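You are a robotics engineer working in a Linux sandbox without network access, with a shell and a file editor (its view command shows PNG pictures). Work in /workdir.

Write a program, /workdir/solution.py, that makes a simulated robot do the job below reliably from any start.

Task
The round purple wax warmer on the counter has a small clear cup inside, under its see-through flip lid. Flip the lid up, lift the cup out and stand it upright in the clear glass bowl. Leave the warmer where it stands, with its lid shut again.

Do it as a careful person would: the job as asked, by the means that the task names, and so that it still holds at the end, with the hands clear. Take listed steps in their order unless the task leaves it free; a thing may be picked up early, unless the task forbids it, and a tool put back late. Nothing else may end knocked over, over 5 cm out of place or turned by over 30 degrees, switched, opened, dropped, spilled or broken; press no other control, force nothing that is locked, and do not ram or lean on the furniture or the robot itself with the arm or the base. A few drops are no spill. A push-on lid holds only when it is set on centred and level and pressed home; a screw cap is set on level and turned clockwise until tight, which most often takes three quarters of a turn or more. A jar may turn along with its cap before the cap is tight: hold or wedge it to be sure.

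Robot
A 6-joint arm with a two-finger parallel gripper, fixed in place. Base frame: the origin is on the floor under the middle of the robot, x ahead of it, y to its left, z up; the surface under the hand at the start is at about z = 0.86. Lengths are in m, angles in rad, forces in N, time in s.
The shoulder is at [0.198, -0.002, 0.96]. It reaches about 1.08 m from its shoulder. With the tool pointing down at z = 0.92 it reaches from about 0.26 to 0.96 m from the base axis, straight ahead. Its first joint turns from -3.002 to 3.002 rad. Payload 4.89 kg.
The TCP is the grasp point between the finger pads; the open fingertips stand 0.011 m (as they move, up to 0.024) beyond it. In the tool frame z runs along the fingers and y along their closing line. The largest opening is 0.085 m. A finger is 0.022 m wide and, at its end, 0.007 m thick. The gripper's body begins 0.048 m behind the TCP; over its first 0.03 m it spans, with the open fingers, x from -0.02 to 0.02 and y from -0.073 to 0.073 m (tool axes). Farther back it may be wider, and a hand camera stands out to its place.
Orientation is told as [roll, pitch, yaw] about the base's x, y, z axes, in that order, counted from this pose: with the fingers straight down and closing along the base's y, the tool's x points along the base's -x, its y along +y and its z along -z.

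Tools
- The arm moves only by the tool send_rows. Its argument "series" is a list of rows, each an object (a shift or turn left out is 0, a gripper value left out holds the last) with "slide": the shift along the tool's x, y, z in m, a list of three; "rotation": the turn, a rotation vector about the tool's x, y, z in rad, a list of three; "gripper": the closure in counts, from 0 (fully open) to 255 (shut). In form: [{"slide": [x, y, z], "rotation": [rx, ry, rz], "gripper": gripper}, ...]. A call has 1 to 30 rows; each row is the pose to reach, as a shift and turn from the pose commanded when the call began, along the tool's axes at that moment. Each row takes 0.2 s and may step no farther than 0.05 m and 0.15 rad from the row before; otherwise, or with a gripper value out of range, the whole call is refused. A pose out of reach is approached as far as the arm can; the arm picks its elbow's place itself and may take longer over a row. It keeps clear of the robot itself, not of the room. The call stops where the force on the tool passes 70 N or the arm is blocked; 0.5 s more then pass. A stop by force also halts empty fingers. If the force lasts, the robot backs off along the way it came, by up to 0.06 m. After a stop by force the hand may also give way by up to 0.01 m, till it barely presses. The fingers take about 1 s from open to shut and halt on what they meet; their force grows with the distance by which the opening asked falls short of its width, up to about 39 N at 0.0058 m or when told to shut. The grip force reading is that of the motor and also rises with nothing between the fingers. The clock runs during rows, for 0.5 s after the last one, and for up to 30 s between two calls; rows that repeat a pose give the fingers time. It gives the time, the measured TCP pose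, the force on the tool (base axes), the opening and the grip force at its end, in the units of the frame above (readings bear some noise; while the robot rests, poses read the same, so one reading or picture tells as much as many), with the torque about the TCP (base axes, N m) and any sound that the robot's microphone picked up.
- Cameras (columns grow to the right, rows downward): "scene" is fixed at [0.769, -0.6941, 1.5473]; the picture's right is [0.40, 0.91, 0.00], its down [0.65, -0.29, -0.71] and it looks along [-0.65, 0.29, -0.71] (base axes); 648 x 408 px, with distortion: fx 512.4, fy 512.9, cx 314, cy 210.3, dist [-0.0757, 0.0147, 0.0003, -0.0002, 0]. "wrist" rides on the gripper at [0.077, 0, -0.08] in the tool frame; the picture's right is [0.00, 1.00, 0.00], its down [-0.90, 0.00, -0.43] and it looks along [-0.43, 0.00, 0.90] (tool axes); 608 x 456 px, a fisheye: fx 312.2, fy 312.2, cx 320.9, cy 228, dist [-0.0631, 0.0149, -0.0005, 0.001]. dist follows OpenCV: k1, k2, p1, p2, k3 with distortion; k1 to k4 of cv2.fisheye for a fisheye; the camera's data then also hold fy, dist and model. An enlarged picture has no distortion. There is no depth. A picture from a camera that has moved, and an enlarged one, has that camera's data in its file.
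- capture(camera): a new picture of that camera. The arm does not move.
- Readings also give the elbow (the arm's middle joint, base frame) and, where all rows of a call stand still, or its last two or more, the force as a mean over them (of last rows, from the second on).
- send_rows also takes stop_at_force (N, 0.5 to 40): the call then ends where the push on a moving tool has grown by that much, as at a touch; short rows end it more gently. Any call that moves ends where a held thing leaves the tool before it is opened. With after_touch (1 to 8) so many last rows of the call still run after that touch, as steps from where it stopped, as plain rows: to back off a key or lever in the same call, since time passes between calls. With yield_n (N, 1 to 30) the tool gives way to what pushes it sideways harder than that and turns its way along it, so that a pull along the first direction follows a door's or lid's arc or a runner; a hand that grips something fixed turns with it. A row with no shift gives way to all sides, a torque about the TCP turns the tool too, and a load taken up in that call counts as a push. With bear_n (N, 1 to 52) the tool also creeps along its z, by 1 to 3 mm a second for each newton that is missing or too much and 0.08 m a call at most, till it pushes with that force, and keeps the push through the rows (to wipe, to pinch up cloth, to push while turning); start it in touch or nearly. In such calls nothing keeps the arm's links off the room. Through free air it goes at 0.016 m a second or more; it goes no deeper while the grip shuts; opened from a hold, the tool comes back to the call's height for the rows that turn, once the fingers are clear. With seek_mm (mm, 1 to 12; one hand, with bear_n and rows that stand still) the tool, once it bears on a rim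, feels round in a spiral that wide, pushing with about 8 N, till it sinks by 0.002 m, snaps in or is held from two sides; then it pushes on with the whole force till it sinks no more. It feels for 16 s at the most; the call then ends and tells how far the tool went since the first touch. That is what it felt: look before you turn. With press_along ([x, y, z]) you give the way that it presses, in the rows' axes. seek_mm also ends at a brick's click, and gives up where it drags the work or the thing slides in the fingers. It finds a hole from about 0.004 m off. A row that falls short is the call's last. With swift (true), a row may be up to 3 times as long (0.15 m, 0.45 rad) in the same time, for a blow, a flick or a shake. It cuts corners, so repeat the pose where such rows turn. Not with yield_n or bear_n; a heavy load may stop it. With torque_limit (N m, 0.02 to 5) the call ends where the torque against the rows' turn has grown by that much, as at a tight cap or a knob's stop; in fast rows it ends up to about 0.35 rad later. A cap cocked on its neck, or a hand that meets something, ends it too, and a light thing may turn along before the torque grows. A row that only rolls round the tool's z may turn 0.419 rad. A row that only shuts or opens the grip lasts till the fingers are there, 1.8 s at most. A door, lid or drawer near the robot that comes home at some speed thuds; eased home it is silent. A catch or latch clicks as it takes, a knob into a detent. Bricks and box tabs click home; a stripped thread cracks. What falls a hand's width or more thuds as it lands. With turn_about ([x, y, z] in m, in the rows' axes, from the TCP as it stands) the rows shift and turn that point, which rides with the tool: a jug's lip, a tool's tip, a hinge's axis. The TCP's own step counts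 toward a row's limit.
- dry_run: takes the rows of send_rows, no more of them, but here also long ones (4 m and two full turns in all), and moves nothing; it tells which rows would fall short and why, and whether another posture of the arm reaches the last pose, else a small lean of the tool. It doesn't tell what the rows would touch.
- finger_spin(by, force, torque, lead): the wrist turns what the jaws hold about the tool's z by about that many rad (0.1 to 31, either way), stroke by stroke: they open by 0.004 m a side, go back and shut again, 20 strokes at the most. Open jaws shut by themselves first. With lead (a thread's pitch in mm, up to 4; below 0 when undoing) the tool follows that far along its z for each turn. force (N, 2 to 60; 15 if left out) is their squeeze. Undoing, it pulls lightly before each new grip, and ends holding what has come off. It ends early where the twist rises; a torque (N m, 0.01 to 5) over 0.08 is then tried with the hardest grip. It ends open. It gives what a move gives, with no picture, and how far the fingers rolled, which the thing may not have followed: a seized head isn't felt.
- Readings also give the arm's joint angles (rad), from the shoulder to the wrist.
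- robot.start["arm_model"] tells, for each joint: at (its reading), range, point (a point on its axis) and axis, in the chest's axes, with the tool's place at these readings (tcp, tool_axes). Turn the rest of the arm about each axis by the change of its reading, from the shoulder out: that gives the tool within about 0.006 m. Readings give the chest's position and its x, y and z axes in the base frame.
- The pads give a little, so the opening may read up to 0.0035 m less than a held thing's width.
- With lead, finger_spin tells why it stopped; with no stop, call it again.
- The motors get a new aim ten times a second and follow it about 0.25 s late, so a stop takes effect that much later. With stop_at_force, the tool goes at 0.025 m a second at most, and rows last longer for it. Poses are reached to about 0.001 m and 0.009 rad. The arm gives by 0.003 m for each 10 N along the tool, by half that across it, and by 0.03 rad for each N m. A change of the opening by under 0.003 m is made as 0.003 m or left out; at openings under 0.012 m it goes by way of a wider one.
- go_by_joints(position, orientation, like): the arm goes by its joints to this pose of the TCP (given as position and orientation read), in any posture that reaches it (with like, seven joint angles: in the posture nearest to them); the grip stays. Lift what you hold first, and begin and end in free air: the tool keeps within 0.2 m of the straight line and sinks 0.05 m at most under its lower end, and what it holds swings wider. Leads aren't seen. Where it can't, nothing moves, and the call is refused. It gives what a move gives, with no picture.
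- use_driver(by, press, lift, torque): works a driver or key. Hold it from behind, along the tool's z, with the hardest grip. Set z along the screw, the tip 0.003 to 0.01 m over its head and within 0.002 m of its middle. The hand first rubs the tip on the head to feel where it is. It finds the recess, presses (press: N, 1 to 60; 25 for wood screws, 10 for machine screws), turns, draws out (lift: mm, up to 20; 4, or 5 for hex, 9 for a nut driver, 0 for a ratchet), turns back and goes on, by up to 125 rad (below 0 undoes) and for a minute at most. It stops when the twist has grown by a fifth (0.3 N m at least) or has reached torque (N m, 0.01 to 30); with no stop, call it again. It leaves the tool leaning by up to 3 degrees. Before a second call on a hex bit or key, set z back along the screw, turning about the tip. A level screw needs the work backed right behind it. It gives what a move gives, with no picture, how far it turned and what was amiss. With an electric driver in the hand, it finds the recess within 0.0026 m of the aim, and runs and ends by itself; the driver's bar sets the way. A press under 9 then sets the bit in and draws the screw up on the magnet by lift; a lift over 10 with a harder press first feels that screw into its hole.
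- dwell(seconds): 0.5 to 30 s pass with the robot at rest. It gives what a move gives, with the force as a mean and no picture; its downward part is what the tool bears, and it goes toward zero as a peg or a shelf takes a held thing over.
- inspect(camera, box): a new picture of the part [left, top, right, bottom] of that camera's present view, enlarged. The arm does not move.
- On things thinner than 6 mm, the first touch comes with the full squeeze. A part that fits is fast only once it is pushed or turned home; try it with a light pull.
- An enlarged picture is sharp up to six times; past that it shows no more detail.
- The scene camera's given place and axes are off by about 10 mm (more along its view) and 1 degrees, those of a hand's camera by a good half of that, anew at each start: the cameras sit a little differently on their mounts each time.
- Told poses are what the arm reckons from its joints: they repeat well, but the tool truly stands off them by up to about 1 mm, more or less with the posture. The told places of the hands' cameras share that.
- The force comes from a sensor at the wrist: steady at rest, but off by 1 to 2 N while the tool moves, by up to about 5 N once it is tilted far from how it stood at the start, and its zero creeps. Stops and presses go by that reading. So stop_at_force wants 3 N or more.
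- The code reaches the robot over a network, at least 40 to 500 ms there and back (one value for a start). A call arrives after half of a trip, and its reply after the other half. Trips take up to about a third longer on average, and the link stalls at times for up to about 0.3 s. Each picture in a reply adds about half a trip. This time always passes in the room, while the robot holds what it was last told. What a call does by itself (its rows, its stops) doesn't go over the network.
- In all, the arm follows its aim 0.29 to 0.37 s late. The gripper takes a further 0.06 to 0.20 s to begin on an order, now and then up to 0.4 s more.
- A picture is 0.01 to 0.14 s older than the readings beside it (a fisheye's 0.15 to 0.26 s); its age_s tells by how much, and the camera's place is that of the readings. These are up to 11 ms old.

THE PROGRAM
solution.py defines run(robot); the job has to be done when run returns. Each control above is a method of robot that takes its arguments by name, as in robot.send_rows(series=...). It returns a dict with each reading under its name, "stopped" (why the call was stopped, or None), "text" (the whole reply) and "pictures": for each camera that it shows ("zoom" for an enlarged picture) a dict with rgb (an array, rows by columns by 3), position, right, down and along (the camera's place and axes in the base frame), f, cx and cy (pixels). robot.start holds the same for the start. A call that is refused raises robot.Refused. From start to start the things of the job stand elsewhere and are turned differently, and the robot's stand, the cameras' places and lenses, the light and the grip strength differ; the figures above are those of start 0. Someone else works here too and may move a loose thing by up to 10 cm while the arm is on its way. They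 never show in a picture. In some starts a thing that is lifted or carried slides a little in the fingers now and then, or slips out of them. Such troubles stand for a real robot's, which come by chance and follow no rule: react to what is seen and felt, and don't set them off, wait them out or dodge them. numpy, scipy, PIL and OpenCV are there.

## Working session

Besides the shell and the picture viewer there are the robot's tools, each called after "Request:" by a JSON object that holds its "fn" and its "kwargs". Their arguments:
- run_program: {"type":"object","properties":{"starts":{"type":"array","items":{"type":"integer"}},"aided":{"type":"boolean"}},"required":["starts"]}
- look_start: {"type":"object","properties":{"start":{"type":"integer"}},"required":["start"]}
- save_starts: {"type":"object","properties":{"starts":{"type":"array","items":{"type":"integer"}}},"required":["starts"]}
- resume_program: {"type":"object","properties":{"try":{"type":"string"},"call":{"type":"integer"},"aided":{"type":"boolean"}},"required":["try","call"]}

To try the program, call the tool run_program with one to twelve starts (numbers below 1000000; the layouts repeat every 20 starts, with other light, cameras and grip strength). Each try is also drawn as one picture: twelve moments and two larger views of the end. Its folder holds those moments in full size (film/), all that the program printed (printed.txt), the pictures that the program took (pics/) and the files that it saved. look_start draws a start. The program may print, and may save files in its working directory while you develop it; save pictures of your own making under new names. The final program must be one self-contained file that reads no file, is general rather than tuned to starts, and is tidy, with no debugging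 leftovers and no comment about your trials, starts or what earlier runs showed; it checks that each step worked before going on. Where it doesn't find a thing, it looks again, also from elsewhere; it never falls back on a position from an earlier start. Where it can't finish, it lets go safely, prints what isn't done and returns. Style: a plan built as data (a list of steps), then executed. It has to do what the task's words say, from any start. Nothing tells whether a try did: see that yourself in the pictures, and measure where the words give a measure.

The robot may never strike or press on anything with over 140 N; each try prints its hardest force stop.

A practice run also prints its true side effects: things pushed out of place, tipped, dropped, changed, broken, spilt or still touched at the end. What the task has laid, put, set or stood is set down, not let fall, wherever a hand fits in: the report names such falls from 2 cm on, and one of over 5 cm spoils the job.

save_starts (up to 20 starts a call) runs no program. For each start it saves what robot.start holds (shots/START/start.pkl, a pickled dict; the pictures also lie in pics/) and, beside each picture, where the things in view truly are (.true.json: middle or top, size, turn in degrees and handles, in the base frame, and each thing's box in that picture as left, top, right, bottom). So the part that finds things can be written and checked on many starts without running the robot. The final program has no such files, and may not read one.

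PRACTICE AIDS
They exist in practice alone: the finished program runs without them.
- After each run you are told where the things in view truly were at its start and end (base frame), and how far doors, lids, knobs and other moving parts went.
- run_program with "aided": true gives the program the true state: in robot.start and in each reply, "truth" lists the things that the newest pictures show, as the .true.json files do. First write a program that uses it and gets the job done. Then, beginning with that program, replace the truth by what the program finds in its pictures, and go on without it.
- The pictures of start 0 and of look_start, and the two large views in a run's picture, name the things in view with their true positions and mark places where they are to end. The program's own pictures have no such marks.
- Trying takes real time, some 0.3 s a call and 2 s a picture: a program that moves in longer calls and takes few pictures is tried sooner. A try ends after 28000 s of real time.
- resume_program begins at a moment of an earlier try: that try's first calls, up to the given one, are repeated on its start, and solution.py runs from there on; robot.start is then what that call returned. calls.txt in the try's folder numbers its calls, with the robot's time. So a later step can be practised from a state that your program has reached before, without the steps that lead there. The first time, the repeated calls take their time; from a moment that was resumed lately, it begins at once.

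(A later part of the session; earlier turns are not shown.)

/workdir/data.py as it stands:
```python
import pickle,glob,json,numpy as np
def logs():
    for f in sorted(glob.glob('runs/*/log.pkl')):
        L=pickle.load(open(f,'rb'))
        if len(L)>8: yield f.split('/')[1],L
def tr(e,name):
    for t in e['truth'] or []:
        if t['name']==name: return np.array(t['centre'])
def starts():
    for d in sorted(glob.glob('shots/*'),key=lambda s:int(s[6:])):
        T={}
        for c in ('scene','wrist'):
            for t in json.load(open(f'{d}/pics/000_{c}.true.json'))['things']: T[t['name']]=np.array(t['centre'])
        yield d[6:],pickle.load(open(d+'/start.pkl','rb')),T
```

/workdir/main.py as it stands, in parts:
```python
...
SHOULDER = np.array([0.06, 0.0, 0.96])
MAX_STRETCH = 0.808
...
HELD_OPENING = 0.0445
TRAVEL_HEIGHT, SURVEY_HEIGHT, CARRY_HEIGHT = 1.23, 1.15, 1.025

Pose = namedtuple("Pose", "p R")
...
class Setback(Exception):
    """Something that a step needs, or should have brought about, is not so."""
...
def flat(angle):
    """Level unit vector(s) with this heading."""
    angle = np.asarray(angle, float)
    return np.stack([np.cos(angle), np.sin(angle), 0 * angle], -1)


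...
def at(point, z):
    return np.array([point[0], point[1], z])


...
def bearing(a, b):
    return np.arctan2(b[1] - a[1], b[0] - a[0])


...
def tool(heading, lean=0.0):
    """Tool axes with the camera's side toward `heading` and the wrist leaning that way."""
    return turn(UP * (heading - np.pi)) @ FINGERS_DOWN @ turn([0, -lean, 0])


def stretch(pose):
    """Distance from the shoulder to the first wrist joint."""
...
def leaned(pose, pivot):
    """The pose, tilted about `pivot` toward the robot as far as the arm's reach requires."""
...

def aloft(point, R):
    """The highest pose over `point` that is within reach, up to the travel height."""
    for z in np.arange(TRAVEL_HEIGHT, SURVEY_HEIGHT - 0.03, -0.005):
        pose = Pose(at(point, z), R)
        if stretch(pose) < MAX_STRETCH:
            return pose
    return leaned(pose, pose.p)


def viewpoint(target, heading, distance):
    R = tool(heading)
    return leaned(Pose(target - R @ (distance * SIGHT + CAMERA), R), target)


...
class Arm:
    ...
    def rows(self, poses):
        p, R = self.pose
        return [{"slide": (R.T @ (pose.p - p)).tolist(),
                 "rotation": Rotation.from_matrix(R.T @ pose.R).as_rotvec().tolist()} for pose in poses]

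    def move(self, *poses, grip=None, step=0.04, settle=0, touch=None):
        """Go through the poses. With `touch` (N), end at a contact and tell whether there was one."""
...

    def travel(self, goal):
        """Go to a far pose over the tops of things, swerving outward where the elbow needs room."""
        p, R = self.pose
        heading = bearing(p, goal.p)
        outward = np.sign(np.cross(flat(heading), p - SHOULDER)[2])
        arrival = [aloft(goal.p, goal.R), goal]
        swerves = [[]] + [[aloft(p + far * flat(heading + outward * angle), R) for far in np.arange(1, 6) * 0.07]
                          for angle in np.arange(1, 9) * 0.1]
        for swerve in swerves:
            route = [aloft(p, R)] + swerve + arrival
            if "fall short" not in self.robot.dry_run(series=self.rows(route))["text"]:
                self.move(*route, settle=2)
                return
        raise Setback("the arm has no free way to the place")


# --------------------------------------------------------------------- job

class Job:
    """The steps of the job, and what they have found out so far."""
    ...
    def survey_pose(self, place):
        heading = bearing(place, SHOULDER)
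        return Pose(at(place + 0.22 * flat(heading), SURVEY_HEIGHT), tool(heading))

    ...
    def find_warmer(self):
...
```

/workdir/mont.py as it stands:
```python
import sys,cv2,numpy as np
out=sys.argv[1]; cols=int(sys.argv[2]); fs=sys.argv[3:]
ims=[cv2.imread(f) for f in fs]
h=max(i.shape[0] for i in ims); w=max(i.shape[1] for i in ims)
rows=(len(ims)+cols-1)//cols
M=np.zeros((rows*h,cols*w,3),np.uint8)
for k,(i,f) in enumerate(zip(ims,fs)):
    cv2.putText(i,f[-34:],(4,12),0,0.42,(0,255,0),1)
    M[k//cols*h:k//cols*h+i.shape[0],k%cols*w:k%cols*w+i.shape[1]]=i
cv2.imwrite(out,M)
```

Request:
{"fn": "run_program", "kwargs": {"starts": [18,20,21,22,23,24,25,26,27,28,29,30], "aided": true}}

```text
start 18: the program ran to its end; ended at 89 s after 45 calls; force stops 0; side effects: none; picture: runs/014_start18/film.png
truly, at the start (base frame, m): dose cup middle [0.42, -0.67, 0.934], turned 0.0 degrees; glass blending bowl middle [0.228, -0.398, 0.885], turned -128.0 degrees; wax warmer lid middle [0.42, -0.669, 0.973], turned to -0.0 degrees (shut 0.0, open 105.0); wax puck middle [0.419, -0.448, 0.871], turned -173.0 degrees; wax puck middle [0.454, -0.487, 0.871], turned -173.0 degrees; wax puck dish middle [0.425, -0.47, 0.867], turned -173.0 degrees; wax puck middle [0.403, -0.495, 0.871], turned -173.0 degrees; towel warmer door middle [0.759, -0.518, 1.019], turned to 0.0 degrees (shut 0.0, open 110.0); wax warmer dial middle [0.42, -0.569, 0.888], turned to 0.0 degrees (shut 0.0, open 140.0)
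truly, at the end (base frame, m): dose cup middle [0.227, -0.398, 0.885], turned 13.0 degrees; glass blending bowl middle [0.228, -0.398, 0.885], turned -128.0 degrees; wax warmer lid middle [0.42, -0.669, 0.973], turned to -0.0 degrees (shut 0.0, open 105.0); wax warmer plug middle [0.41, -0.861, 1.03], turned -180.0 degrees; towel warmer plug middle [0.48, -0.861, 1.03], turned -180.0 degrees; facial steamer plug middle [0.34, -0.861, 1.03], turned -180.0 degrees; wax warmer middle [0.42, -0.664, 0.912], turned -180.0 degrees; wax warmer dial middle [0.42, -0.569, 0.888], turned to 0.0 degrees (shut 0.0, open 140.0); wax warmer cord middle [0.413, -0.822, 0.906]; bath oil jar middle [0.277, -0.931, 1.238], turned 174.0 degrees; towel warmer cord middle [0.531, -0.825, 0.894]; wax puck middle [0.403, -0.495, 0.871], turned -173.0 degrees; wax puck middle [0.454, -0.487, 0.871], turned -173.0 degrees; facial steamer cord middle [0.281, -0.824, 0.887]; facial steamer middle [0.185, -0.69, 0.977], turned -180.0 degrees; wax puck dish middle [0.425, -0.47, 0.867], turned -173.0 degrees
truly, parts that move: wax warmer lid turns from 0 (shut) to 105 (open) degrees: -0 at the start, -0 to 102.2 on the way, -0 at the end; towel warmer door turns from 0 (shut) to 110 (open) degrees: 0 at the start, 0 to 0 on the way, 0 at the end; wax warmer dial turns from 0 (shut) to 140 (open) degrees: 0 at the start, 0 to 0 on the way, 0 at the end; facial steamer switch turns from 0 (shut) to 44 (open) degrees: -0 at the start, -0 to -0 on the way, -0 at the end; top left counter drawer slides from 0 (shut) to 359 (open) mm: 0 at the start, 0 to 0 on the way, 0 at the end
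Done.
t 88.5 warmer [ 0.4189 -0.6704] facing 89

start 20: the program ran to its end; ended at 85 s after 45 calls; force stops 0; side effects: none; picture: runs/014_start20/film.png
truly, at the start (base frame, m): dose cup middle [0.42, -0.67, 0.934], turned 0.0 degrees; glass blending bowl middle [0.27, -0.4, 0.885], turned -169.0 degrees; wax warmer lid middle [0.42, -0.669, 0.973], turned to -0.0 degrees (shut 0.0, open 105.0); tumbler middle [0.08, -0.44, 0.908], turned 180.0 degrees; facial steamer middle [0.185, -0.69, 0.977], turned -180.0 degrees; facial steamer switch middle [0.19, -0.611, 0.886], turned to -0.0 degrees (shut 0.0, open 44.0); brush drying rack middle [-0.06, -0.6, 0.932], turned 180.0 degrees; makeup sponge middle [-0.04, -0.42, 0.882]; makeup sponge middle [-0.09, -0.42, 0.882]; wax puck middle [0.403, -0.495, 0.871], turned -173.0 degrees; wax warmer dial middle [0.42, -0.569, 0.888], turned to 0.0 degrees (shut 0.0, open 140.0); facial steamer plug middle [0.34, -0.861, 1.03], turned -180.0 degrees; wax warmer middle [0.42, -0.664, 0.912], turned -180.0 degrees; facial steamer cord middle [0.281, -0.824, 0.887]; powder brush middle [-0.22, -0.43, 0.867], turned -90.0 degrees; wax puck middle [0.419, -0.448, 0.871], turned -173.0 degrees
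truly, at the end (base frame, m): dose cup middle [0.27, -0.399, 0.885], turned 0.0 degrees; glass blending bowl middle [0.27, -0.4, 0.885], turned -169.0 degrees; wax warmer lid middle [0.42, -0.669, 0.973], turned to -0.0 degrees (shut 0.0, open 105.0); wax warmer plug middle [0.41, -0.861, 1.03], turned -180.0 degrees; towel warmer plug middle [0.48, -0.861, 1.03], turned -180.0 degrees; facial steamer plug middle [0.34, -0.861, 1.03], turned -180.0 degrees; wax warmer middle [0.42, -0.664, 0.912], turned -180.0 degrees; wax warmer dial middle [0.42, -0.569, 0.888], turned to 0.0 degrees (shut 0.0, open 140.0); wax warmer cord middle [0.413, -0.822, 0.906]; towel warmer cord middle [0.531, -0.825, 0.894]; wax puck middle [0.403, -0.495, 0.871], turned -173.0 degrees; wax puck middle [0.454, -0.487, 0.871], turned -173.0 degrees; facial steamer cord middle [0.281, -0.824, 0.887]; facial steamer middle [0.185, -0.69, 0.977], turned -180.0 degrees; wax puck dish middle [0.425, -0.47, 0.867], turned -173.0 degrees; wax puck middle [0.419, -0.448, 0.871], turned -173.0 degrees
truly, parts that move: wax warmer lid turns from 0 (shut) to 105 (open) degrees: -0 at the start, -0 to 101.5 on the way, -0 at the end; facial steamer switch turns from 0 (shut) to 44 (open) degrees: -0 at the start, -0 to -0 on the way, -0 at the end; wax warmer dial turns from 0 (shut) to 140 (open) degrees: 0 at the start, 0 to 0 on the way, 0 at the end; top left counter drawer slides from 0 (shut) to 359 (open) mm: 0 at the start, 0 to 0 on the way, 0 at the end
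Done.
t 85.0 warmer [ 0.4199 -0.6691] facing 90

start 21: the program ran to its end; ended at 2 s after 10 calls; force stops 0; side effects: none; picture: runs/014_start21/film.png
truly, at the start (base frame, m): dose cup middle [0.37, -0.72, 0.934], turned 0.0 degrees; glass blending bowl middle [0.218, -0.488, 0.885], turned 58.0 degrees; wax warmer lid middle [0.37, -0.719, 0.973], turned to -0.0 degrees (shut 0.0, open 105.0); tumbler middle [0.03, -0.49, 0.908], turned 180.0 degrees; makeup sponge middle [-0.09, -0.47, 0.882]; makeup sponge middle [-0.14, -0.47, 0.882]; facial steamer switch middle [0.14, -0.661, 0.886], turned to -0.0 degrees (shut 0.0, open 44.0); brush drying rack middle [-0.11, -0.65, 0.932], turned 180.0 degrees; facial steamer middle [0.135, -0.74, 0.977], turned -180.0 degrees; wax puck middle [0.353, -0.545, 0.871], turned -173.0 degrees; wax puck middle [0.369, -0.498, 0.871], turned -173.0 degrees; wax puck dish middle [0.375, -0.52, 0.867], turned -173.0 degrees; wax warmer dial middle [0.37, -0.619, 0.888], turned to 0.0 degrees (shut 0.0, open 140.0); powder brush middle [-0.27, -0.48, 0.867], turned -90.0 degrees; foundation brush middle [-0.27, -0.44, 0.866], turned -90.0 degrees; wax puck middle [0.404, -0.537, 0.871], turned -173.0 degrees
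truly, at the end (base frame, m): dose cup middle [0.37, -0.72, 0.934], turned 0.0 degrees; glass blending bowl middle [0.218, -0.488, 0.885], turned 58.0 degrees; wax warmer lid middle [0.37, -0.719, 0.973], turned to -0.0 degrees (shut 0.0, open 105.0); tumbler middle [0.03, -0.49, 0.908], turned 180.0 degrees; makeup sponge middle [-0.09, -0.47, 0.882]; makeup sponge middle [-0.14, -0.47, 0.882]; facial steamer switch middle [0.14, -0.661, 0.886], turned to -0.0 degrees (shut 0.0, open 44.0); brush drying rack middle [-0.11, -0.65, 0.932], turned 180.0 degrees; facial steamer middle [0.135, -0.74, 0.977], turned -180.0 degrees; wax puck middle [0.353, -0.545, 0.871], turned -173.0 degrees; wax puck middle [0.369, -0.498, 0.871], turned -173.0 degrees; wax puck dish middle [0.375, -0.52, 0.867], turned -173.0 degrees; wax warmer dial middle [0.37, -0.619, 0.888], turned to 0.0 degrees (shut 0.0, open 140.0); powder brush middle [-0.27, -0.48, 0.867], turned -90.0 degrees; foundation brush middle [-0.27, -0.44, 0.866], turned -90.0 degrees; wax puck middle [0.404, -0.537, 0.871], turned -173.0 degrees
truly, parts that move: wax warmer lid turns from 0 (shut) to 105 (open) degrees: -0 at the start, -0 to -0 on the way, -0 at the end; facial steamer switch turns from 0 (shut) to 44 (open) degrees: -0 at the start, -0 to -0 on the way, -0 at the end; wax warmer dial turns from 0 (shut) to 140 (open) degrees: 0 at the start, 0 to 0 on the way, 0 at the end
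Could not find the warmer: the arm has no free way to the place
t 0.0 warmer None facing None

start 22: the program ran to its end; ended at 81 s after 45 calls; force stops 0; side effects: none; picture: runs/014_start22/film.png
truly, at the start (base frame, m): dose cup middle [0.47, -0.67, 0.934], turned 0.0 degrees; glass blending bowl middle [0.273, -0.411, 0.885], turned -150.0 degrees; wax warmer lid middle [0.47, -0.669, 0.973], turned to -0.0 degrees (shut 0.0, open 105.0); brush drying rack middle [-0.01, -0.6, 0.932], turned 180.0 degrees; hair dryer middle [-0.258, -0.6, 0.978], turned 180.0 degrees; makeup sponge middle [-0.04, -0.42, 0.882]; makeup sponge middle [0.01, -0.42, 0.882]; tumbler middle [0.13, -0.44, 0.908], turned 180.0 degrees; powder brush middle [-0.17, -0.43, 0.867], turned -90.0 degrees; foundation brush middle [-0.17, -0.39, 0.866], turned -90.0 degrees; facial steamer middle [0.235, -0.69, 0.977], turned -180.0 degrees; hair dryer stand middle [-0.27, -0.6, 0.897], turned 180.0 degrees; facial steamer switch middle [0.24, -0.611, 0.886], turned to -0.0 degrees (shut 0.0, open 44.0); nail polish bottle middle [0.049, -0.922, 1.218], turned 179.0 degrees; nail polish bottle middle [-0.104, -0.926, 1.218], turned -179.0 degrees; nail polish cap middle [0.049, -0.922, 1.253], turned 179.0 degrees
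truly, at the end (base frame, m): dose cup middle [0.273, -0.41, 0.885], turned 0.0 degrees; glass blending bowl middle [0.273, -0.411, 0.885], turned -149.0 degrees; wax warmer lid middle [0.47, -0.669, 0.973], turned to -0.0 degrees (shut 0.0, open 105.0); wax warmer plug middle [0.46, -0.861, 1.03], turned -180.0 degrees; towel warmer plug middle [0.53, -0.861, 1.03], turned -180.0 degrees; facial steamer plug middle [0.39, -0.861, 1.03], turned -180.0 degrees; wax warmer middle [0.47, -0.664, 0.912], turned -180.0 degrees; wax warmer dial middle [0.47, -0.569, 0.888], turned to 0.0 degrees (shut 0.0, open 140.0); wax warmer cord middle [0.463, -0.822, 0.906]; towel warmer cord middle [0.581, -0.825, 0.894]; wax puck middle [0.453, -0.495, 0.871], turned -173.0 degrees; wax puck middle [0.504, -0.487, 0.871], turned -173.0 degrees; facial steamer cord middle [0.331, -0.824, 0.887]; facial steamer middle [0.235, -0.69, 0.977], turned -180.0 degrees; wax puck dish middle [0.475, -0.47, 0.867], turned -173.0 degrees; wax puck middle [0.469, -0.448, 0.871], turned -173.0 degrees
truly, parts that move: wax warmer lid turns from 0 (shut) to 105 (open) degrees: -0 at the start, -0 to 102.7 on the way, -0 at the end; facial steamer switch turns from 0 (shut) to 44 (open) degrees: -0 at the start, -0 to -0 on the way, -0 at the end; wax warmer dial turns from 0 (shut) to 140 (open) degrees: 0 at the start, 0 to 0 on the way, 0 at the end; top left counter drawer slides from 0 (shut) to 359 (open) mm: 0 at the start, 0 to 0 on the way, 0 at the end
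Done.
t 80.9 warmer [ 0.469  -0.6716] facing 90

start 23: the program ran to its end; ended at 82 s after 45 calls; force stops 0; side effects: none; picture: runs/014_start23/film.png
truly, at the start (base frame, m): dose cup middle [0.47, -0.77, 0.934], turned 0.0 degrees; glass blending bowl middle [0.293, -0.519, 0.885], turned 157.0 degrees; wax warmer lid middle [0.47, -0.769, 0.973], turned to -0.0 degrees (shut 0.0, open 105.0); wax puck middle [0.469, -0.548, 0.871], turned -173.0 degrees; wax puck dish middle [0.475, -0.57, 0.867], turned -173.0 degrees; wax puck middle [0.504, -0.587, 0.871], turned -173.0 degrees; wax puck middle [0.453, -0.595, 0.871], turned -173.0 degrees; towel warmer door middle [0.809, -0.618, 1.019], turned to 0.0 degrees (shut 0.0, open 110.0)
truly, at the end (base frame, m): dose cup middle [0.292, -0.518, 0.885], turned 0.0 degrees; glass blending bowl middle [0.293, -0.519, 0.885], turned 157.0 degrees; wax warmer lid middle [0.47, -0.769, 0.973], turned to -0.0 degrees (shut 0.0, open 105.0); wax warmer plug middle [0.46, -0.961, 1.03], turned -180.0 degrees; wax warmer middle [0.47, -0.764, 0.912], turned -180.0 degrees; facial steamer plug middle [0.39, -0.961, 1.03], turned -180.0 degrees; towel warmer plug middle [0.53, -0.961, 1.03], turned -180.0 degrees; wax warmer dial middle [0.47, -0.669, 0.888], turned to 0.0 degrees (shut 0.0, open 140.0); wax warmer cord middle [0.463, -0.922, 0.906]; wax puck middle [0.453, -0.595, 0.871], turned -173.0 degrees; wax puck middle [0.504, -0.587, 0.871], turned -173.0 degrees; wax puck dish middle [0.475, -0.57, 0.867], turned -173.0 degrees; facial steamer middle [0.235, -0.79, 0.977], turned -180.0 degrees; wax puck middle [0.469, -0.548, 0.871], turned -173.0 degrees; facial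 steamer switch middle [0.24, -0.711, 0.886], turned to -0.0 degrees (shut 0.0, open 44.0); towel warmer cord middle [0.581, -0.925, 0.894]
truly, parts that move: wax warmer lid turns from 0 (shut) to 105 (open) degrees: -0 at the start, -0 to 101.8 on the way, -0 at the end; towel warmer door turns from 0 (shut) to 110 (open) degrees: 0 at the start, 0 to 0 on the way, 0 at the end; wax warmer dial turns from 0 (shut) to 140 (open) degrees: 0 at the start, 0 to 0 on the way, 0 at the end; facial steamer switch turns from 0 (shut) to 44 (open) degrees: -0 at the start, -0 to -0 on the way, -0 at the end; top left counter drawer slides from 0 (shut) to 359 (open) mm: 0 at the start, 0 to 0 on the way, 0 at the end
Done.
t 81.6 warmer [ 0.4688 -0.7704] facing 89

start 24: the program ran to its end; ended at 84 s after 45 calls; force stops 0; side effects: none; picture: runs/014_start24/film.png
truly, at the start (base frame, m): dose cup middle [0.42, -0.72, 0.934], turned 0.0 degrees; glass blending bowl middle [0.228, -0.496, 0.885], turned 150.0 degrees; wax warmer lid middle [0.42, -0.719, 0.973], turned to -0.0 degrees (shut 0.0, open 105.0); tumbler middle [0.08, -0.49, 0.908], turned 180.0 degrees; facial steamer middle [0.185, -0.74, 0.977], turned -180.0 degrees; facial steamer switch middle [0.19, -0.661, 0.886], turned to -0.0 degrees (shut 0.0, open 44.0); brush drying rack middle [-0.06, -0.65, 0.932], turned 180.0 degrees; makeup sponge middle [-0.04, -0.47, 0.882]; makeup sponge middle [-0.09, -0.47, 0.882]; powder brush middle [-0.22, -0.48, 0.867], turned -90.0 degrees; facial steamer cord middle [0.281, -0.874, 0.887]; wax puck middle [0.403, -0.545, 0.871], turned -173.0 degrees; wax warmer dial middle [0.42, -0.619, 0.888], turned to 0.0 degrees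 (shut 0.0, open 140.0); foundation brush middle [-0.22, -0.44, 0.866], turned -90.0 degrees; wax warmer middle [0.42, -0.714, 0.912], turned -180.0 degrees; facial steamer plug middle [0.34, -0.911, 1.03], turned -180.0 degrees
truly, at the end (base frame, m): dose cup middle [0.229, -0.496, 0.885], turned 0.0 degrees; glass blending bowl middle [0.228, -0.496, 0.885], turned 150.0 degrees; wax warmer lid middle [0.42, -0.719, 0.973], turned to -0.0 degrees (shut 0.0, open 105.0); wax warmer plug middle [0.41, -0.911, 1.03], turned -180.0 degrees; towel warmer plug middle [0.48, -0.911, 1.03], turned -180.0 degrees; facial steamer plug middle [0.34, -0.911, 1.03], turned -180.0 degrees; wax warmer middle [0.42, -0.714, 0.912], turned -180.0 degrees; wax warmer dial middle [0.42, -0.619, 0.888], turned to 0.0 degrees (shut 0.0, open 140.0); wax warmer cord middle [0.413, -0.872, 0.906]; bath oil jar middle [0.277, -0.981, 1.238], turned 174.0 degrees; wax puck middle [0.403, -0.545, 0.871], turned -173.0 degrees; towel warmer cord middle [0.531, -0.875, 0.894]; wax puck middle [0.454, -0.537, 0.871], turned -173.0 degrees; facial steamer middle [0.185, -0.74, 0.977], turned -180.0 degrees; facial steamer cord middle [0.281, -0.874, 0.887]; wax puck dish middle [0.425, -0.52, 0.867], turned -173.0 degrees
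truly, parts that move: wax warmer lid turns from 0 (shut) to 105 (open) degrees: -0 at the start, -0 to 101.4 on the way, -0 at the end; facial steamer switch turns from 0 (shut) to 44 (open) degrees: -0 at the start, -0 to -0 on the way, -0 at the end; wax warmer dial turns from 0 (shut) to 140 (open) degrees: 0 at the start, 0 to 0 on the way, 0 at the end; top left counter drawer slides from 0 (shut) to 359 (open) mm: 0 at the start, 0 to 0 on the way, 0 at the end
Done.
t 83.8 warmer [ 0.4208 -0.7189] facing 90

start 25: the program ran to its end; ended at 81 s after 45 calls; force stops 0; side effects: none; picture: runs/014_start25/film.png
truly, at the start (base frame, m): dose cup middle [0.47, -0.72, 0.934], turned 0.0 degrees; glass blending bowl middle [0.31, -0.486, 0.885], turned 62.0 degrees; wax warmer lid middle [0.47, -0.719, 0.973], turned to -0.0 degrees (shut 0.0, open 105.0); brush drying rack middle [-0.01, -0.65, 0.932], turned 180.0 degrees; makeup sponge middle [0.01, -0.47, 0.882]; tumbler middle [0.13, -0.49, 0.908], turned 180.0 degrees; makeup sponge middle [-0.04, -0.47, 0.882]; powder brush middle [-0.17, -0.48, 0.867], turned -90.0 degrees; hair dryer middle [-0.258, -0.65, 0.978], turned 180.0 degrees; foundation brush middle [-0.17, -0.44, 0.866], turned -90.0 degrees; facial steamer middle [0.235, -0.74, 0.977], turned -180.0 degrees; facial steamer switch middle [0.24, -0.661, 0.886], turned to -0.0 degrees (shut 0.0, open 44.0); hair dryer stand middle [-0.27, -0.65, 0.897], turned 180.0 degrees; nail polish bottle middle [0.049, -0.972, 1.218], turned 179.0 degrees; nail polish cap middle [0.049, -0.972, 1.253], turned 179.0 degrees; hair dryer cord middle [-0.243, -0.835, 0.874]
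truly, at the end (base frame, m): dose cup middle [0.308, -0.484, 0.885], turned -3.0 degrees; glass blending bowl middle [0.31, -0.486, 0.885], turned 62.0 degrees; wax warmer lid middle [0.47, -0.719, 0.973], turned to -0.0 degrees (shut 0.0, open 105.0); wax warmer plug middle [0.46, -0.911, 1.03], turned -180.0 degrees; towel warmer plug middle [0.53, -0.911, 1.03], turned -180.0 degrees; facial steamer plug middle [0.39, -0.911, 1.03], turned -180.0 degrees; wax warmer middle [0.47, -0.714, 0.912], turned -180.0 degrees; wax warmer dial middle [0.47, -0.619, 0.888], turned to 0.0 degrees (shut 0.0, open 140.0); wax warmer cord middle [0.463, -0.872, 0.906]; wax puck middle [0.453, -0.545, 0.871], turned -173.0 degrees; wax puck middle [0.504, -0.537, 0.871], turned -173.0 degrees; towel warmer cord middle [0.581, -0.875, 0.894]; facial steamer middle [0.235, -0.74, 0.977], turned -180.0 degrees; wax puck dish middle [0.475, -0.52, 0.867], turned -173.0 degrees; facial steamer cord middle [0.331, -0.874, 0.887]; wax puck middle [0.469, -0.498, 0.871], turned -173.0 degrees
truly, parts that move: wax warmer lid turns from 0 (shut) to 105 (open) degrees: -0 at the start, -0 to 101.6 on the way, -0 at the end; facial steamer switch turns from 0 (shut) to 44 (open) degrees: -0 at the start, -0 to -0 on the way, -0 at the end; wax warmer dial turns from 0 (shut) to 140 (open) degrees: 0 at the start, 0 to 0 on the way, 0 at the end; top left counter drawer slides from 0 (shut) to 359 (open) mm: 0 at the start, 0 to 0 on the way, 0 at the end
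Done.
t 80.6 warmer [ 0.4704 -0.7208] facing 90

start 26: the program ran to its end; ended at 81 s after 45 calls; force stops 0; side effects: none; picture: runs/014_start26/film.png
truly, at the start (base frame, m): dose cup middle [0.47, -0.72, 0.934], turned 0.0 degrees; glass blending bowl middle [0.272, -0.472, 0.885], turned 176.0 degrees; wax warmer lid middle [0.47, -0.719, 0.973], turned to -0.0 degrees (shut 0.0, open 105.0); tumbler middle [0.13, -0.49, 0.908], turned 180.0 degrees; makeup sponge middle [0.01, -0.47, 0.882]; makeup sponge middle [-0.04, -0.47, 0.882]; brush drying rack middle [-0.01, -0.65, 0.932], turned 180.0 degrees; facial steamer switch middle [0.24, -0.661, 0.886], turned to -0.0 degrees (shut 0.0, open 44.0); facial steamer middle [0.235, -0.74, 0.977], turned -180.0 degrees; powder brush middle [-0.17, -0.48, 0.867], turned -90.0 degrees; foundation brush middle [-0.17, -0.44, 0.866], turned -90.0 degrees; wax puck middle [0.453, -0.545, 0.871], turned -173.0 degrees; wax puck middle [0.469, -0.498, 0.871], turned -173.0 degrees; hair dryer middle [-0.258, -0.65, 0.978], turned 180.0 degrees
truly, at the end (base frame, m): dose cup middle [0.273, -0.471, 0.885], turned 0.0 degrees; glass blending bowl middle [0.272, -0.472, 0.885], turned 176.0 degrees; wax warmer lid middle [0.47, -0.719, 0.973], turned to -0.0 degrees (shut 0.0, open 105.0); wax warmer plug middle [0.46, -0.911, 1.03], turned -180.0 degrees; towel warmer plug middle [0.53, -0.911, 1.03], turned -180.0 degrees; facial steamer plug middle [0.39, -0.911, 1.03], turned -180.0 degrees; wax warmer middle [0.47, -0.714, 0.912], turned -180.0 degrees; wax warmer dial middle [0.47, -0.619, 0.888], turned to 0.0 degrees (shut 0.0, open 140.0); wax warmer cord middle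 [0.463, -0.872, 0.906]; bath oil jar middle [0.327, -0.981, 1.238], turned 174.0 degrees; wax puck middle [0.453, -0.545, 0.871], turned -173.0 degrees; wax puck middle [0.504, -0.537, 0.871], turned -173.0 degrees; bath oil jar lid middle [0.327, -0.981, 1.273], turned 174.0 degrees; towel warmer cord middle [0.581, -0.875, 0.894]; facial steamer middle [0.235, -0.74, 0.977], turned -180.0 degrees; wax puck dish middle [0.475, -0.52, 0.867], turned -173.0 degrees
truly, parts that move: wax warmer lid turns from 0 (shut) to 105 (open) degrees: -0 at the start, -0 to 101.4 on the way, -0 at the end; facial steamer switch turns from 0 (shut) to 44 (open) degrees: -0 at the start, -0 to -0 on the way, -0 at the end; wax warmer dial turns from 0 (shut) to 140 (open) degrees: 0 at the start, 0 to 0 on the way, 0 at the end; top left counter drawer slides from 0 (shut) to 359 (open) mm: 0 at the start, 0 to 0 on the way, 0 at the end
Done.
t 80.4 warmer [ 0.4701 -0.7188] facing 90

start 27: the program ran to its end; ended at 87 s after 45 calls; force stops 0; side effects: none; picture: runs/014_start27/film.png
truly, at the start (base frame, m): dose cup middle [0.42, -0.72, 0.934], turned 0.0 degrees; glass blending bowl middle [0.219, -0.531, 0.885], turned -62.0 degrees; wax warmer lid middle [0.42, -0.719, 0.973], turned to -0.0 degrees (shut 0.0, open 105.0); towel warmer door middle [0.759, -0.568, 1.019], turned to 0.0 degrees (shut 0.0, open 110.0); wax puck middle [0.419, -0.498, 0.871], turned -173.0 degrees; wax puck middle [0.454, -0.537, 0.871], turned -173.0 degrees; wax puck dish middle [0.425, -0.52, 0.867], turned -173.0 degrees; wax puck middle [0.403, -0.545, 0.871], turned -173.0 degrees; wax warmer dial middle [0.42, -0.619, 0.888], turned to 0.0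 degrees (shut 0.0, open 140.0)
truly, at the end (base frame, m): dose cup middle [0.218, -0.531, 0.885], turned 0.0 degrees; glass blending bowl middle [0.219, -0.531, 0.885], turned -62.0 degrees; wax warmer lid middle [0.42, -0.719, 0.973], turned to -0.0 degrees (shut 0.0, open 105.0); wax warmer plug middle [0.41, -0.911, 1.03], turned -180.0 degrees; towel warmer plug middle [0.48, -0.911, 1.03], turned -180.0 degrees; facial steamer plug middle [0.34, -0.911, 1.03], turned -180.0 degrees; wax warmer middle [0.42, -0.714, 0.912], turned -180.0 degrees; bath oil jar middle [0.455, -0.955, 1.238], turned 177.0 degrees; bath oil jar lid middle [0.455, -0.955, 1.273], turned 177.0 degrees; wax warmer dial middle [0.42, -0.619, 0.888], turned to 0.0 degrees (shut 0.0, open 140.0); wax warmer cord middle [0.413, -0.872, 0.906]; bath oil jar middle [0.277, -0.981, 1.238], turned 174.0 degrees; wax puck middle [0.403, -0.545, 0.871], turned -173.0 degrees; wax puck middle [0.454, -0.537, 0.871], turned -173.0 degrees; towel warmer cord middle [0.531, -0.875, 0.894]; facial steamer middle [0.185, -0.74, 0.977], turned -180.0 degrees
truly, parts that move: wax warmer lid turns from 0 (shut) to 105 (open) degrees: -0 at the start, -0 to 102.4 on the way, -0 at the end; towel warmer door turns from 0 (shut) to 110 (open) degrees: 0 at the start, 0 to 0 on the way, 0 at the end; wax warmer dial turns from 0 (shut) to 140 (open) degrees: 0 at the start, 0 to 0 on the way, 0 at the end; facial steamer switch turns from 0 (shut) to 44 (open) degrees: -0 at the start, -0 to -0 on the way, -0 at the end; top left counter drawer slides from 0 (shut) to 359 (open) mm: 0 at the start, 0 to 0 on the way, 0 at the end
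Done.
t 86.8 warmer [ 0.4188 -0.7209] facing 90

start 28: the program ran to its end; ended at 89 s after 45 calls; force stops 0; side effects: none; picture: runs/014_start28/film.png
truly, at the start (base frame, m): dose cup middle [0.42, -0.67, 0.934], turned 0.0 degrees; glass blending bowl middle [0.287, -0.464, 0.885], turned -177.0 degrees; wax warmer lid middle [0.42, -0.669, 0.973], turned to -0.0 degrees (shut 0.0, open 105.0); wax puck middle [0.419, -0.448, 0.871], turned -173.0 degrees; wax puck middle [0.403, -0.495, 0.871], turned -173.0 degrees; wax puck dish middle [0.425, -0.47, 0.867], turned -173.0 degrees; wax puck middle [0.454, -0.487, 0.871], turned -173.0 degrees; tumbler middle [0.08, -0.44, 0.908], turned 180.0 degrees; wax warmer dial middle [0.42, -0.569, 0.888], turned to 0.0 degrees (shut 0.0, open 140.0); facial steamer switch middle [0.19, -0.611, 0.886], turned to -0.0 degrees (shut 0.0, open 44.0); wax warmer middle [0.42, -0.664, 0.912], turned -180.0 degrees; facial steamer middle [0.185, -0.69, 0.977], turned -180.0 degrees; makeup sponge middle [-0.04, -0.42, 0.882]
truly, at the end (base frame, m): dose cup middle [0.287, -0.464, 0.885], turned 0.0 degrees; glass blending bowl middle [0.287, -0.464, 0.885], turned -177.0 degrees; wax warmer lid middle [0.42, -0.669, 0.973], turned to -0.0 degrees (shut 0.0, open 105.0); wax warmer plug middle [0.41, -0.861, 1.03], turned -180.0 degrees; towel warmer plug middle [0.48, -0.861, 1.03], turned -180.0 degrees; facial steamer plug middle [0.34, -0.861, 1.03], turned -180.0 degrees; wax warmer middle [0.42, -0.664, 0.912], turned -180.0 degrees; wax warmer dial middle [0.42, -0.569, 0.888], turned to 0.0 degrees (shut 0.0, open 140.0); wax warmer cord middle [0.413, -0.822, 0.906];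 towel warmer cord middle [0.531, -0.825, 0.894]; wax puck middle [0.403, -0.495, 0.871], turned -173.0 degrees; wax puck middle [0.454, -0.487, 0.871], turned -173.0 degrees; facial steamer cord middle [0.281, -0.824, 0.887]; facial steamer middle [0.185, -0.69, 0.977], turned -180.0 degrees; wax puck dish middle [0.425, -0.47, 0.867], turned -173.0 degrees; wax puck middle [0.419, -0.448, 0.871], turned -173.0 degrees
truly, parts that move: wax warmer lid turns from 0 (shut) to 105 (open) degrees: -0 at the start, -0 to 101.2 on the way, -0 at the end; wax warmer dial turns from 0 (shut) to 140 (open) degrees: 0 at the start, 0 to 0 on the way, 0 at the end; facial steamer switch turns from 0 (shut) to 44 (open) degrees: -0 at the start, -0 to -0 on the way, -0 at the end
Done.
t 88.6 warmer [ 0.4207 -0.6687] facing 90

start 29: the program ran to its end; ended at 92 s after 45 calls; force stops 0; side effects: none; picture: runs/014_start29/film.png
truly, at the start (base frame, m): dose cup middle [0.42, -0.72, 0.934], turned 0.0 degrees; glass blending bowl middle [0.204, -0.578, 0.885], turned -107.0 degrees; wax warmer lid middle [0.42, -0.719, 0.973], turned to -0.0 degrees (shut 0.0, open 105.0); tumbler middle [0.08, -0.49, 0.908], turned 180.0 degrees; facial steamer switch middle [0.19, -0.661, 0.886], turned to -0.0 degrees (shut 0.0, open 44.0); facial steamer middle [0.185, -0.74, 0.977], turned -180.0 degrees; makeup sponge middle [-0.04, -0.47, 0.882]; brush drying rack middle [-0.06, -0.65, 0.932], turned 180.0 degrees; makeup sponge middle [-0.09, -0.47, 0.882]; wax puck middle [0.403, -0.545, 0.871], turned -173.0 degrees; wax puck middle [0.419, -0.498, 0.871], turned -173.0 degrees; wax warmer dial middle [0.42, -0.619, 0.888], turned to 0.0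 degrees (shut 0.0, open 140.0); wax puck dish middle [0.425, -0.52, 0.867], turned -173.0 degrees; wax puck middle [0.454, -0.537, 0.871], turned -173.0 degrees; wax warmer middle [0.42, -0.714, 0.912], turned -180.0 degrees; powder brush middle [-0.22, -0.48, 0.867], turned -90.0 degrees
truly, at the end (base frame, m): dose cup middle [0.206, -0.578, 0.885], turned -11.0 degrees; glass blending bowl middle [0.204, -0.578, 0.885], turned -107.0 degrees; wax warmer lid middle [0.42, -0.719, 0.973], turned to -0.0 degrees (shut 0.0, open 105.0); wax warmer plug middle [0.41, -0.911, 1.03], turned -180.0 degrees; towel warmer plug middle [0.48, -0.911, 1.03], turned -180.0 degrees; facial steamer plug middle [0.34, -0.911, 1.03], turned -180.0 degrees; wax warmer middle [0.42, -0.714, 0.912], turned -180.0 degrees; wax warmer dial middle [0.42, -0.619, 0.888], turned to 0.0 degrees (shut 0.0, open 140.0); wax warmer cord middle [0.413, -0.872, 0.906]; wax puck middle [0.403, -0.545, 0.871], turned -173.0 degrees; towel warmer cord middle [0.531, -0.875, 0.894]; wax puck middle [0.454, -0.537, 0.871], turned -173.0 degrees; facial steamer middle [0.185, -0.74, 0.977], turned -180.0 degrees; facial steamer cord middle [0.281, -0.874, 0.887]; wax puck dish middle [0.425, -0.52, 0.867], turned -173.0 degrees; wax puck middle [0.419, -0.498, 0.871], turned -173.0 degrees
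truly, parts that move: wax warmer lid turns from 0 (shut) to 105 (open) degrees: -0 at the start, -0 to 102 on the way, -0 at the end; facial steamer switch turns from 0 (shut) to 44 (open) degrees: -0 at the start, -0 to -0 on the way, -0 at the end; wax warmer dial turns from 0 (shut) to 140 (open) degrees: 0 at the start, 0 to 0 on the way, 0 at the end; top left counter drawer slides from 0 (shut) to 359 (open) mm: 0 at the start, 0 to 0 on the way, 0 at the end
Done.
t 91.2 warmer [ 0.4183 -0.7195] facing 90

start 30: the program ran to its end; ended at 83 s after 45 calls; force stops 0; side effects: none; picture: runs/014_start30/film.png
truly, at the start (base frame, m): dose cup middle [0.37, -0.67, 0.934], turned 0.0 degrees; glass blending bowl middle [0.147, -0.484, 0.885], turned 81.0 degrees; wax warmer lid middle [0.37, -0.669, 0.973], turned to -0.0 degrees (shut 0.0, open 105.0); towel warmer door middle [0.709, -0.518, 1.019], turned to 0.0 degrees (shut 0.0, open 110.0); wax puck middle [0.369, -0.448, 0.871], turned -173.0 degrees; wax puck middle [0.404, -0.487, 0.871], turned -173.0 degrees; wax puck dish middle [0.375, -0.47, 0.867], turned -173.0 degrees; wax puck middle [0.353, -0.495, 0.871], turned -173.0 degrees
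truly, at the end (base frame, m): dose cup middle [0.145, -0.484, 0.885], turned 0.0 degrees; glass blending bowl middle [0.147, -0.484, 0.885], turned 81.0 degrees; wax warmer lid middle [0.37, -0.669, 0.973], turned to -0.0 degrees (shut 0.0, open 105.0); wax warmer plug middle [0.36, -0.861, 1.03], turned -180.0 degrees; towel warmer plug middle [0.43, -0.861, 1.03], turned -180.0 degrees; facial steamer plug middle [0.29, -0.861, 1.03], turned -180.0 degrees; wax warmer middle [0.37, -0.664, 0.912], turned -180.0 degrees; wax warmer dial middle [0.37, -0.569, 0.888], turned to 0.0 degrees (shut 0.0, open 140.0); wax warmer cord middle [0.363, -0.822, 0.906]; bath oil jar middle [0.227, -0.931, 1.238], turned 174.0 degrees; towel warmer cord middle [0.481, -0.825, 0.894]; wax puck middle [0.353, -0.495, 0.871], turned -173.0 degrees; wax puck middle [0.404, -0.487, 0.871], turned -173.0 degrees; facial steamer cord middle [0.231, -0.824, 0.887]; facial steamer middle [0.135, -0.69, 0.977], turned -180.0 degrees; wax puck dish middle [0.375, -0.47, 0.867], turned -173.0 degrees
truly, parts that move: wax warmer lid turns from 0 (shut) to 105 (open) degrees: -0 at the start, -0 to 101.9 on the way, -0 at the end; towel warmer door turns from 0 (shut) to 110 (open) degrees: 0 at the start, 0 to 0 on the way, 0 at the end; wax warmer dial turns from 0 (shut) to 140 (open) degrees: 0 at the start, 0 to 0 on the way, 0 at the end; facial steamer switch turns from 0 (shut) to 44 (open) degrees: -0 at the start, -0 to -0 on the way, -0 at the end; top left counter drawer slides from 0 (shut) to 359 (open) mm: 0 at the start, 0 to 0 on the way, 0 at the end
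Done.
t 82.5 warmer [ 0.3692 -0.6708] facing 89
```

```bash
cd /workdir && python - <<'E'
from data import *
for n,s,T in starts():
    if int(n)>=20: print(n,np.round(s['position'],2),np.round(s['orientation'],2),np.round(s['joint angles'],2),T['dose cup'][:2])
E
cat main.py > solution.py; cat >> solution.py <<'E'
def run(robot):
    j=Job(robot); d=robot.dry_run
    class W:
        def __getattr__(s,n): return getattr(robot,n)
        def dry_run(s,**k):
            r=d(**k); print(r['text'][:330]); return r
    j.arm.robot=W()
    try: j.find_warmer()
    except Setback as e: print(e)
E
python mont.py m.png 2 shots/21/pics/000_scene.png shots/21/pics/000_wrist.png
```

```text
20 [ 0.11 -0.55  1.12] [0. 0. 0.] [-1.73  0.09  0.    1.53  1.62  1.57 -1.73] [ 0.42 -0.67]
21 [ 0.08 -0.44  1.15] [-0.  0. -0.] [-1.84 -0.16  0.    1.69  1.53  1.57 -1.84] [ 0.37 -0.72]
22 [-0.03 -0.56  1.15] [-0.  0. -0.] [-1.96  0.14  0.    1.41  1.55  1.57 -1.96] [ 0.47 -0.67]
23 [ 0.57 -0.25  1.13] [-0.  0.  0.] [-0.69  0.15  0.    1.44  1.6   1.57 -0.7 ] [ 0.47 -0.77]
24 [ 0.08 -0.61  1.08] [0. 0. 0.] [-1.76  0.25  0.    1.46  1.71  1.57 -1.76] [ 0.42 -0.72]
25 [ 0.02 -0.56  1.1 ] [ 0.  0. -0.] [-1.89  0.13  0.    1.53  1.66  1.57 -1.89] [ 0.47 -0.72]
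26 [ 0.12 -0.48  1.15] [0. 0. 0.] [-1.72 -0.07  0.    1.61  1.54  1.57 -1.72] [ 0.47 -0.72]
27 [ 0.59 -0.26  1.1 ] [-0.  0.  0.] [-0.69  0.2   0.    1.45  1.65  1.57 -0.69] [ 0.42 -0.72]
28 [ 0.3  -0.39  1.13] [0. 0. 0.] [-1.31 -0.13  0.    1.73  1.6   1.57 -1.31] [ 0.42 -0.67]
29 [ 0.15 -0.52  1.12] [-0.  0. -0.] [-1.66  0.04  0.    1.6   1.64  1.57 -1.66] [ 0.42 -0.72]
30 [ 0.51 -0.24  1.17] [0. 0. 0.] [-0.76 -0.    0.    1.5   1.5   1.57 -0.76] [ 0.37 -0.67]
31 [ 0.42 -0.24  1.11] [-0.  0.  0.] [-0.91 -0.19  0.    1.82  1.63  1.57 -0.91] [ 0.42 -0.72]
32 [-0.19 -0.75  1.11] [0. 0. 0.] [-2.06  0.78  0.    0.55  1.33  1.57 -2.06] [ 0.42 -0.72]
33 [ 0.1  -0.56  1.09] [0. 0. 0.] [-1.74  0.13  0.    1.58  1.71  1.57 -1.74] [ 0.37 -0.67]
34 [ 0.11 -0.55  1.17] [0. 0. 0.] [-1.73  0.11  0.    1.4   1.5   1.57 -1.73] [ 0.37 -0.77]
35 [ 0.29 -0.41  1.13] [0. 0. 0.] [-1.34 -0.09  0.    1.7   1.61  1.57 -1.34] [ 0.42 -0.72]
36 [ 0.43 -0.22  1.11] [-0.  0. -0.] [-0.86 -0.19  0.    1.83  1.64  1.57 -0.86] [ 0.37 -0.67]
37 [ 0.28 -0.36  1.13] [-0.  0.  0.] [-1.34 -0.21  0.    1.8   1.59  1.57 -1.34] [ 0.47 -0.72]
38 [-0.01 -0.48  1.15] [0. 0. 0.] [-2.   -0.05  0.    1.61  1.56  1.57 -2.  ] [ 0.42 -0.67]
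39 [ 0.18 -0.47  1.14] [-0.  0.  0.] [-1.59 -0.05  0.    1.63  1.58  1.57 -1.59] [ 0.47 -0.67]
```

View /workdir/m.png

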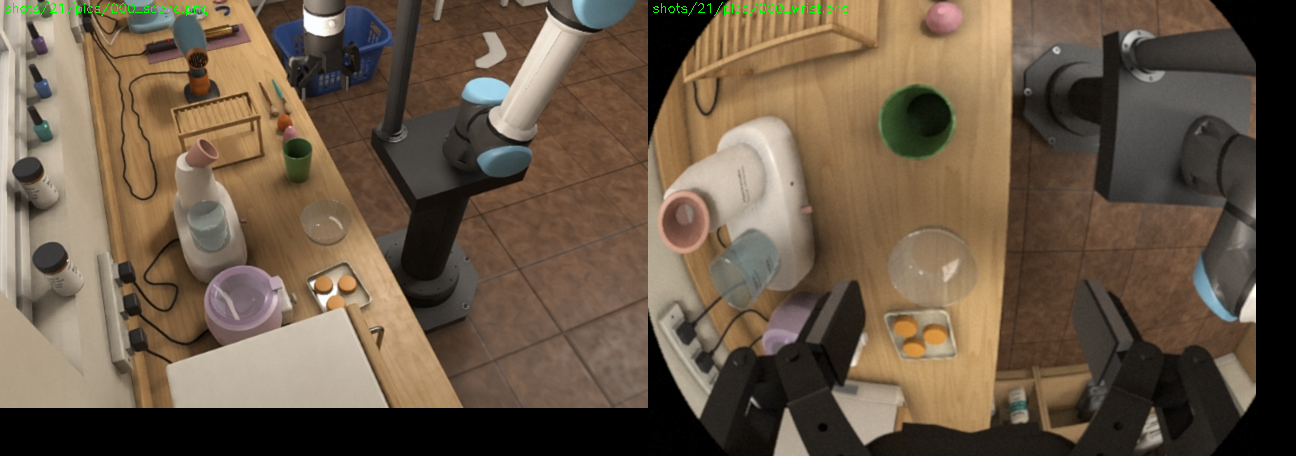

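Request:
{"fn": "run_program", "kwargs": {"starts": [21], "aided": true}}

```text
start 21: the program ran to its end; ended at 2 s after 10 calls; force stops 0; side effects: none; picture: runs/015_start21/film.png
truly, at the start (base frame, m): dose cup middle [0.37, -0.72, 0.934], turned 0.0 degrees; glass blending bowl middle [0.218, -0.488, 0.885], turned 58.0 degrees; wax warmer lid middle [0.37, -0.719, 0.973], turned to -0.0 degrees (shut 0.0, open 105.0); tumbler middle [0.03, -0.49, 0.908], turned 180.0 degrees; makeup sponge middle [-0.09, -0.47, 0.882]; makeup sponge middle [-0.14, -0.47, 0.882]; facial steamer switch middle [0.14, -0.661, 0.886], turned to -0.0 degrees (shut 0.0, open 44.0); brush drying rack middle [-0.11, -0.65, 0.932], turned 180.0 degrees; facial steamer middle [0.135, -0.74, 0.977], turned -180.0 degrees; wax puck middle [0.353, -0.545, 0.871], turned -173.0 degrees; wax puck middle [0.369, -0.498, 0.871], turned -173.0 degrees; wax puck dish middle [0.375, -0.52, 0.867], turned -173.0 degrees; wax warmer dial middle [0.37, -0.619, 0.888], turned to 0.0 degrees (shut 0.0, open 140.0); powder brush middle [-0.27, -0.48, 0.867], turned -90.0 degrees; foundation brush middle [-0.27, -0.44, 0.866], turned -90.0 degrees; wax puck middle [0.404, -0.537, 0.871], turned -173.0 degrees
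truly, at the end (base frame, m): dose cup middle [0.37, -0.72, 0.934], turned 0.0 degrees; glass blending bowl middle [0.218, -0.488, 0.885], turned 58.0 degrees; wax warmer lid middle [0.37, -0.719, 0.973], turned to -0.0 degrees (shut 0.0, open 105.0); tumbler middle [0.03, -0.49, 0.908], turned 180.0 degrees; makeup sponge middle [-0.09, -0.47, 0.882]; makeup sponge middle [-0.14, -0.47, 0.882]; facial steamer switch middle [0.14, -0.661, 0.886], turned to -0.0 degrees (shut 0.0, open 44.0); brush drying rack middle [-0.11, -0.65, 0.932], turned 180.0 degrees; facial steamer middle [0.135, -0.74, 0.977], turned -180.0 degrees; wax puck middle [0.353, -0.545, 0.871], turned -173.0 degrees; wax puck middle [0.369, -0.498, 0.871], turned -173.0 degrees; wax puck dish middle [0.375, -0.52, 0.867], turned -173.0 degrees; wax warmer dial middle [0.37, -0.619, 0.888], turned to 0.0 degrees (shut 0.0, open 140.0); powder brush middle [-0.27, -0.48, 0.867], turned -90.0 degrees; foundation brush middle [-0.27, -0.44, 0.866], turned -90.0 degrees; wax puck middle [0.404, -0.537, 0.871], turned -173.0 degrees
truly, parts that move: wax warmer lid turns from 0 (shut) to 105 (open) degrees: -0 at the start, -0 to -0 on the way, -0 at the end; facial steamer switch turns from 0 (shut) to 44 (open) degrees: -0 at the start, -0 to -0 on the way, -0 at the end; wax warmer dial turns from 0 (shut) to 140 (open) degrees: 0 at the start, 0 to 0 on the way, 0 at the end
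would fall short: row 1 (row 1: the arm would meet the robot's body; short by 0.006 m and 0.0 rad; another posture of the arm reaches the last pose)
would fall short: row 1 (row 1: the arm would meet the robot's body; short by 0.006 m and 0.0 rad; another posture of the arm reaches the last pose)
would fall short: row 1 (row 1: the arm would meet the robot's body; short by 0.006 m and 0.0 rad; another posture of the arm reaches the last pose)
would fall short: row 1 (row 1: the arm would meet the robot's body; short by 0.006 m and 0.0 rad; another posture of the arm reaches the last pose)
would fall short: row 1 (row 1: the arm would meet the robot's body; short by 0.006 m and 0.0 rad; another posture of the arm reaches the last pose)
would fall short: row 1 (row 1: the arm would meet the robot's body; short by 0.006 m and 0.0 rad; another posture of the arm reaches the last pose)
would fall short: row 1 (row 1: the arm would meet the robot's body; short by 0.006 m and 0.0 rad; another posture of the arm reaches the last pose)
would fall short: row 1 (row 1: the arm would meet the robot's body; short by 0.006 m and 0.0 rad; another posture of the arm reaches the last pose)
would fall short: row 1 (row 1: the arm would meet the robot's body; short by 0.006 m and 0.0 rad; another posture of the arm reaches the last pose)
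the arm has no free way to the place
```

```bash
cd /workdir && python - <<'E'
s=open('main.py').read()
a=s.index('def aloft'); b=s.index('def viewpoint')
s=s[:a]+'''def aloft(point, R, height):
    """The highest pose over `point` that is within reach, up to `height`."""
    for z in np.arange(height, SURVEY_HEIGHT - 0.03, -0.005):
        pose = Pose(at(point, z), R)
        if stretch(pose) < MAX_STRETCH:
            return pose
    return leaned(pose, pose.p)


def routes(start, goal):
    """Ways over the tops of things: straight at first, then swerving outward to give the elbow room."""
    heading = bearing(start.p, goal.p)
    outward = np.sign(np.cross(flat(heading), start.p - SHOULDER)[2])
    for swerve in np.arange(9) * 0.1:
        way = flat(heading + outward * swerve)
        for height in TRAVEL_HEIGHTS:
            leaving = [aloft(start.p + 0.07 * k * way, start.R, height) for k in range(6 if swerve else 1)]
            yield leaving + [aloft(goal.p, goal.R, height), goal]


'''+s[b:]
a=s.index('    def travel'); b=s.index('# --------------------------------------------------------------------- job')
s=s[:a]+'''    def travel(self, goal):
        """Go to a far pose by the first route that keeps the arm clear of its own stand."""
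        for route in routes(self.pose, goal):
            if "fall short" not in self.robot.dry_run(series=self.rows(route))["text"]:
                self.move(*route, settle=2)
                return
        raise Setback("the arm has no free way to the place")


'''+s[b:]
s=s.replace("TRAVEL_HEIGHT, SURVEY_HEIGHT, CARRY_HEIGHT = 1.23, 1.15, 1.025","TRAVEL_HEIGHTS, SURVEY_HEIGHT, CARRY_HEIGHT = (1.23, 1.19, 1.15), 1.15, 1.025")
open('main.py','w').write(s)
E
cat main.py > solution.py; cat >> solution.py <<'E'
def run(robot):
    j=Job(robot); a=j.arm; out=[]
    P=[(0.08,-0.44,1.15),(0.05,-0.44,1.17),(0.02,-0.45,1.15),(-0.01,-0.48,1.15),(-0.03,-0.47,1.17),(-0.05,-0.52,1.12),(-0.03,-0.56,1.15),(-0.08,-0.58,1.1),(0.0,-0.44,1.08),(0.1,-0.40,1.17),(0.12,-0.42,1.1),(0.2,-0.36,1.17),
       (0.3,-0.25,1.17),(0.42,-0.12,1.1),(0.65,-0.1,1.17),(0.65,-0.3,1.12),(0.1,-0.65,1.12),(0.05,-0.74,1.16),(-0.1,-0.76,1.14),(-0.16,-0.75,1.12),(-0.19,-0.75,1.11),(-0.23,-0.74,1.12),(-0.25,-0.74,1.13),(-0.25,-0.73,1.1),(-0.27,-0.73,1.12)]
    for p in P:
        try: a.move(Pose(np.array(p),tool(np.pi)))
        except Setback as e: print(p,'not reached',a.pose.p); continue
        res=[]
        for C in ((0.37,-0.67),(0.47,-0.77)):
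            for k,r in enumerate(routes(a.pose,j.survey_pose(at(C,0.96)))):
                if 'fall short' not in robot.dry_run(series=a.rows(r))['text']: break
            else: k=None
            res.append(k)
        out.append((p,res))
    print(out)
E
```

```text
(no output)
```

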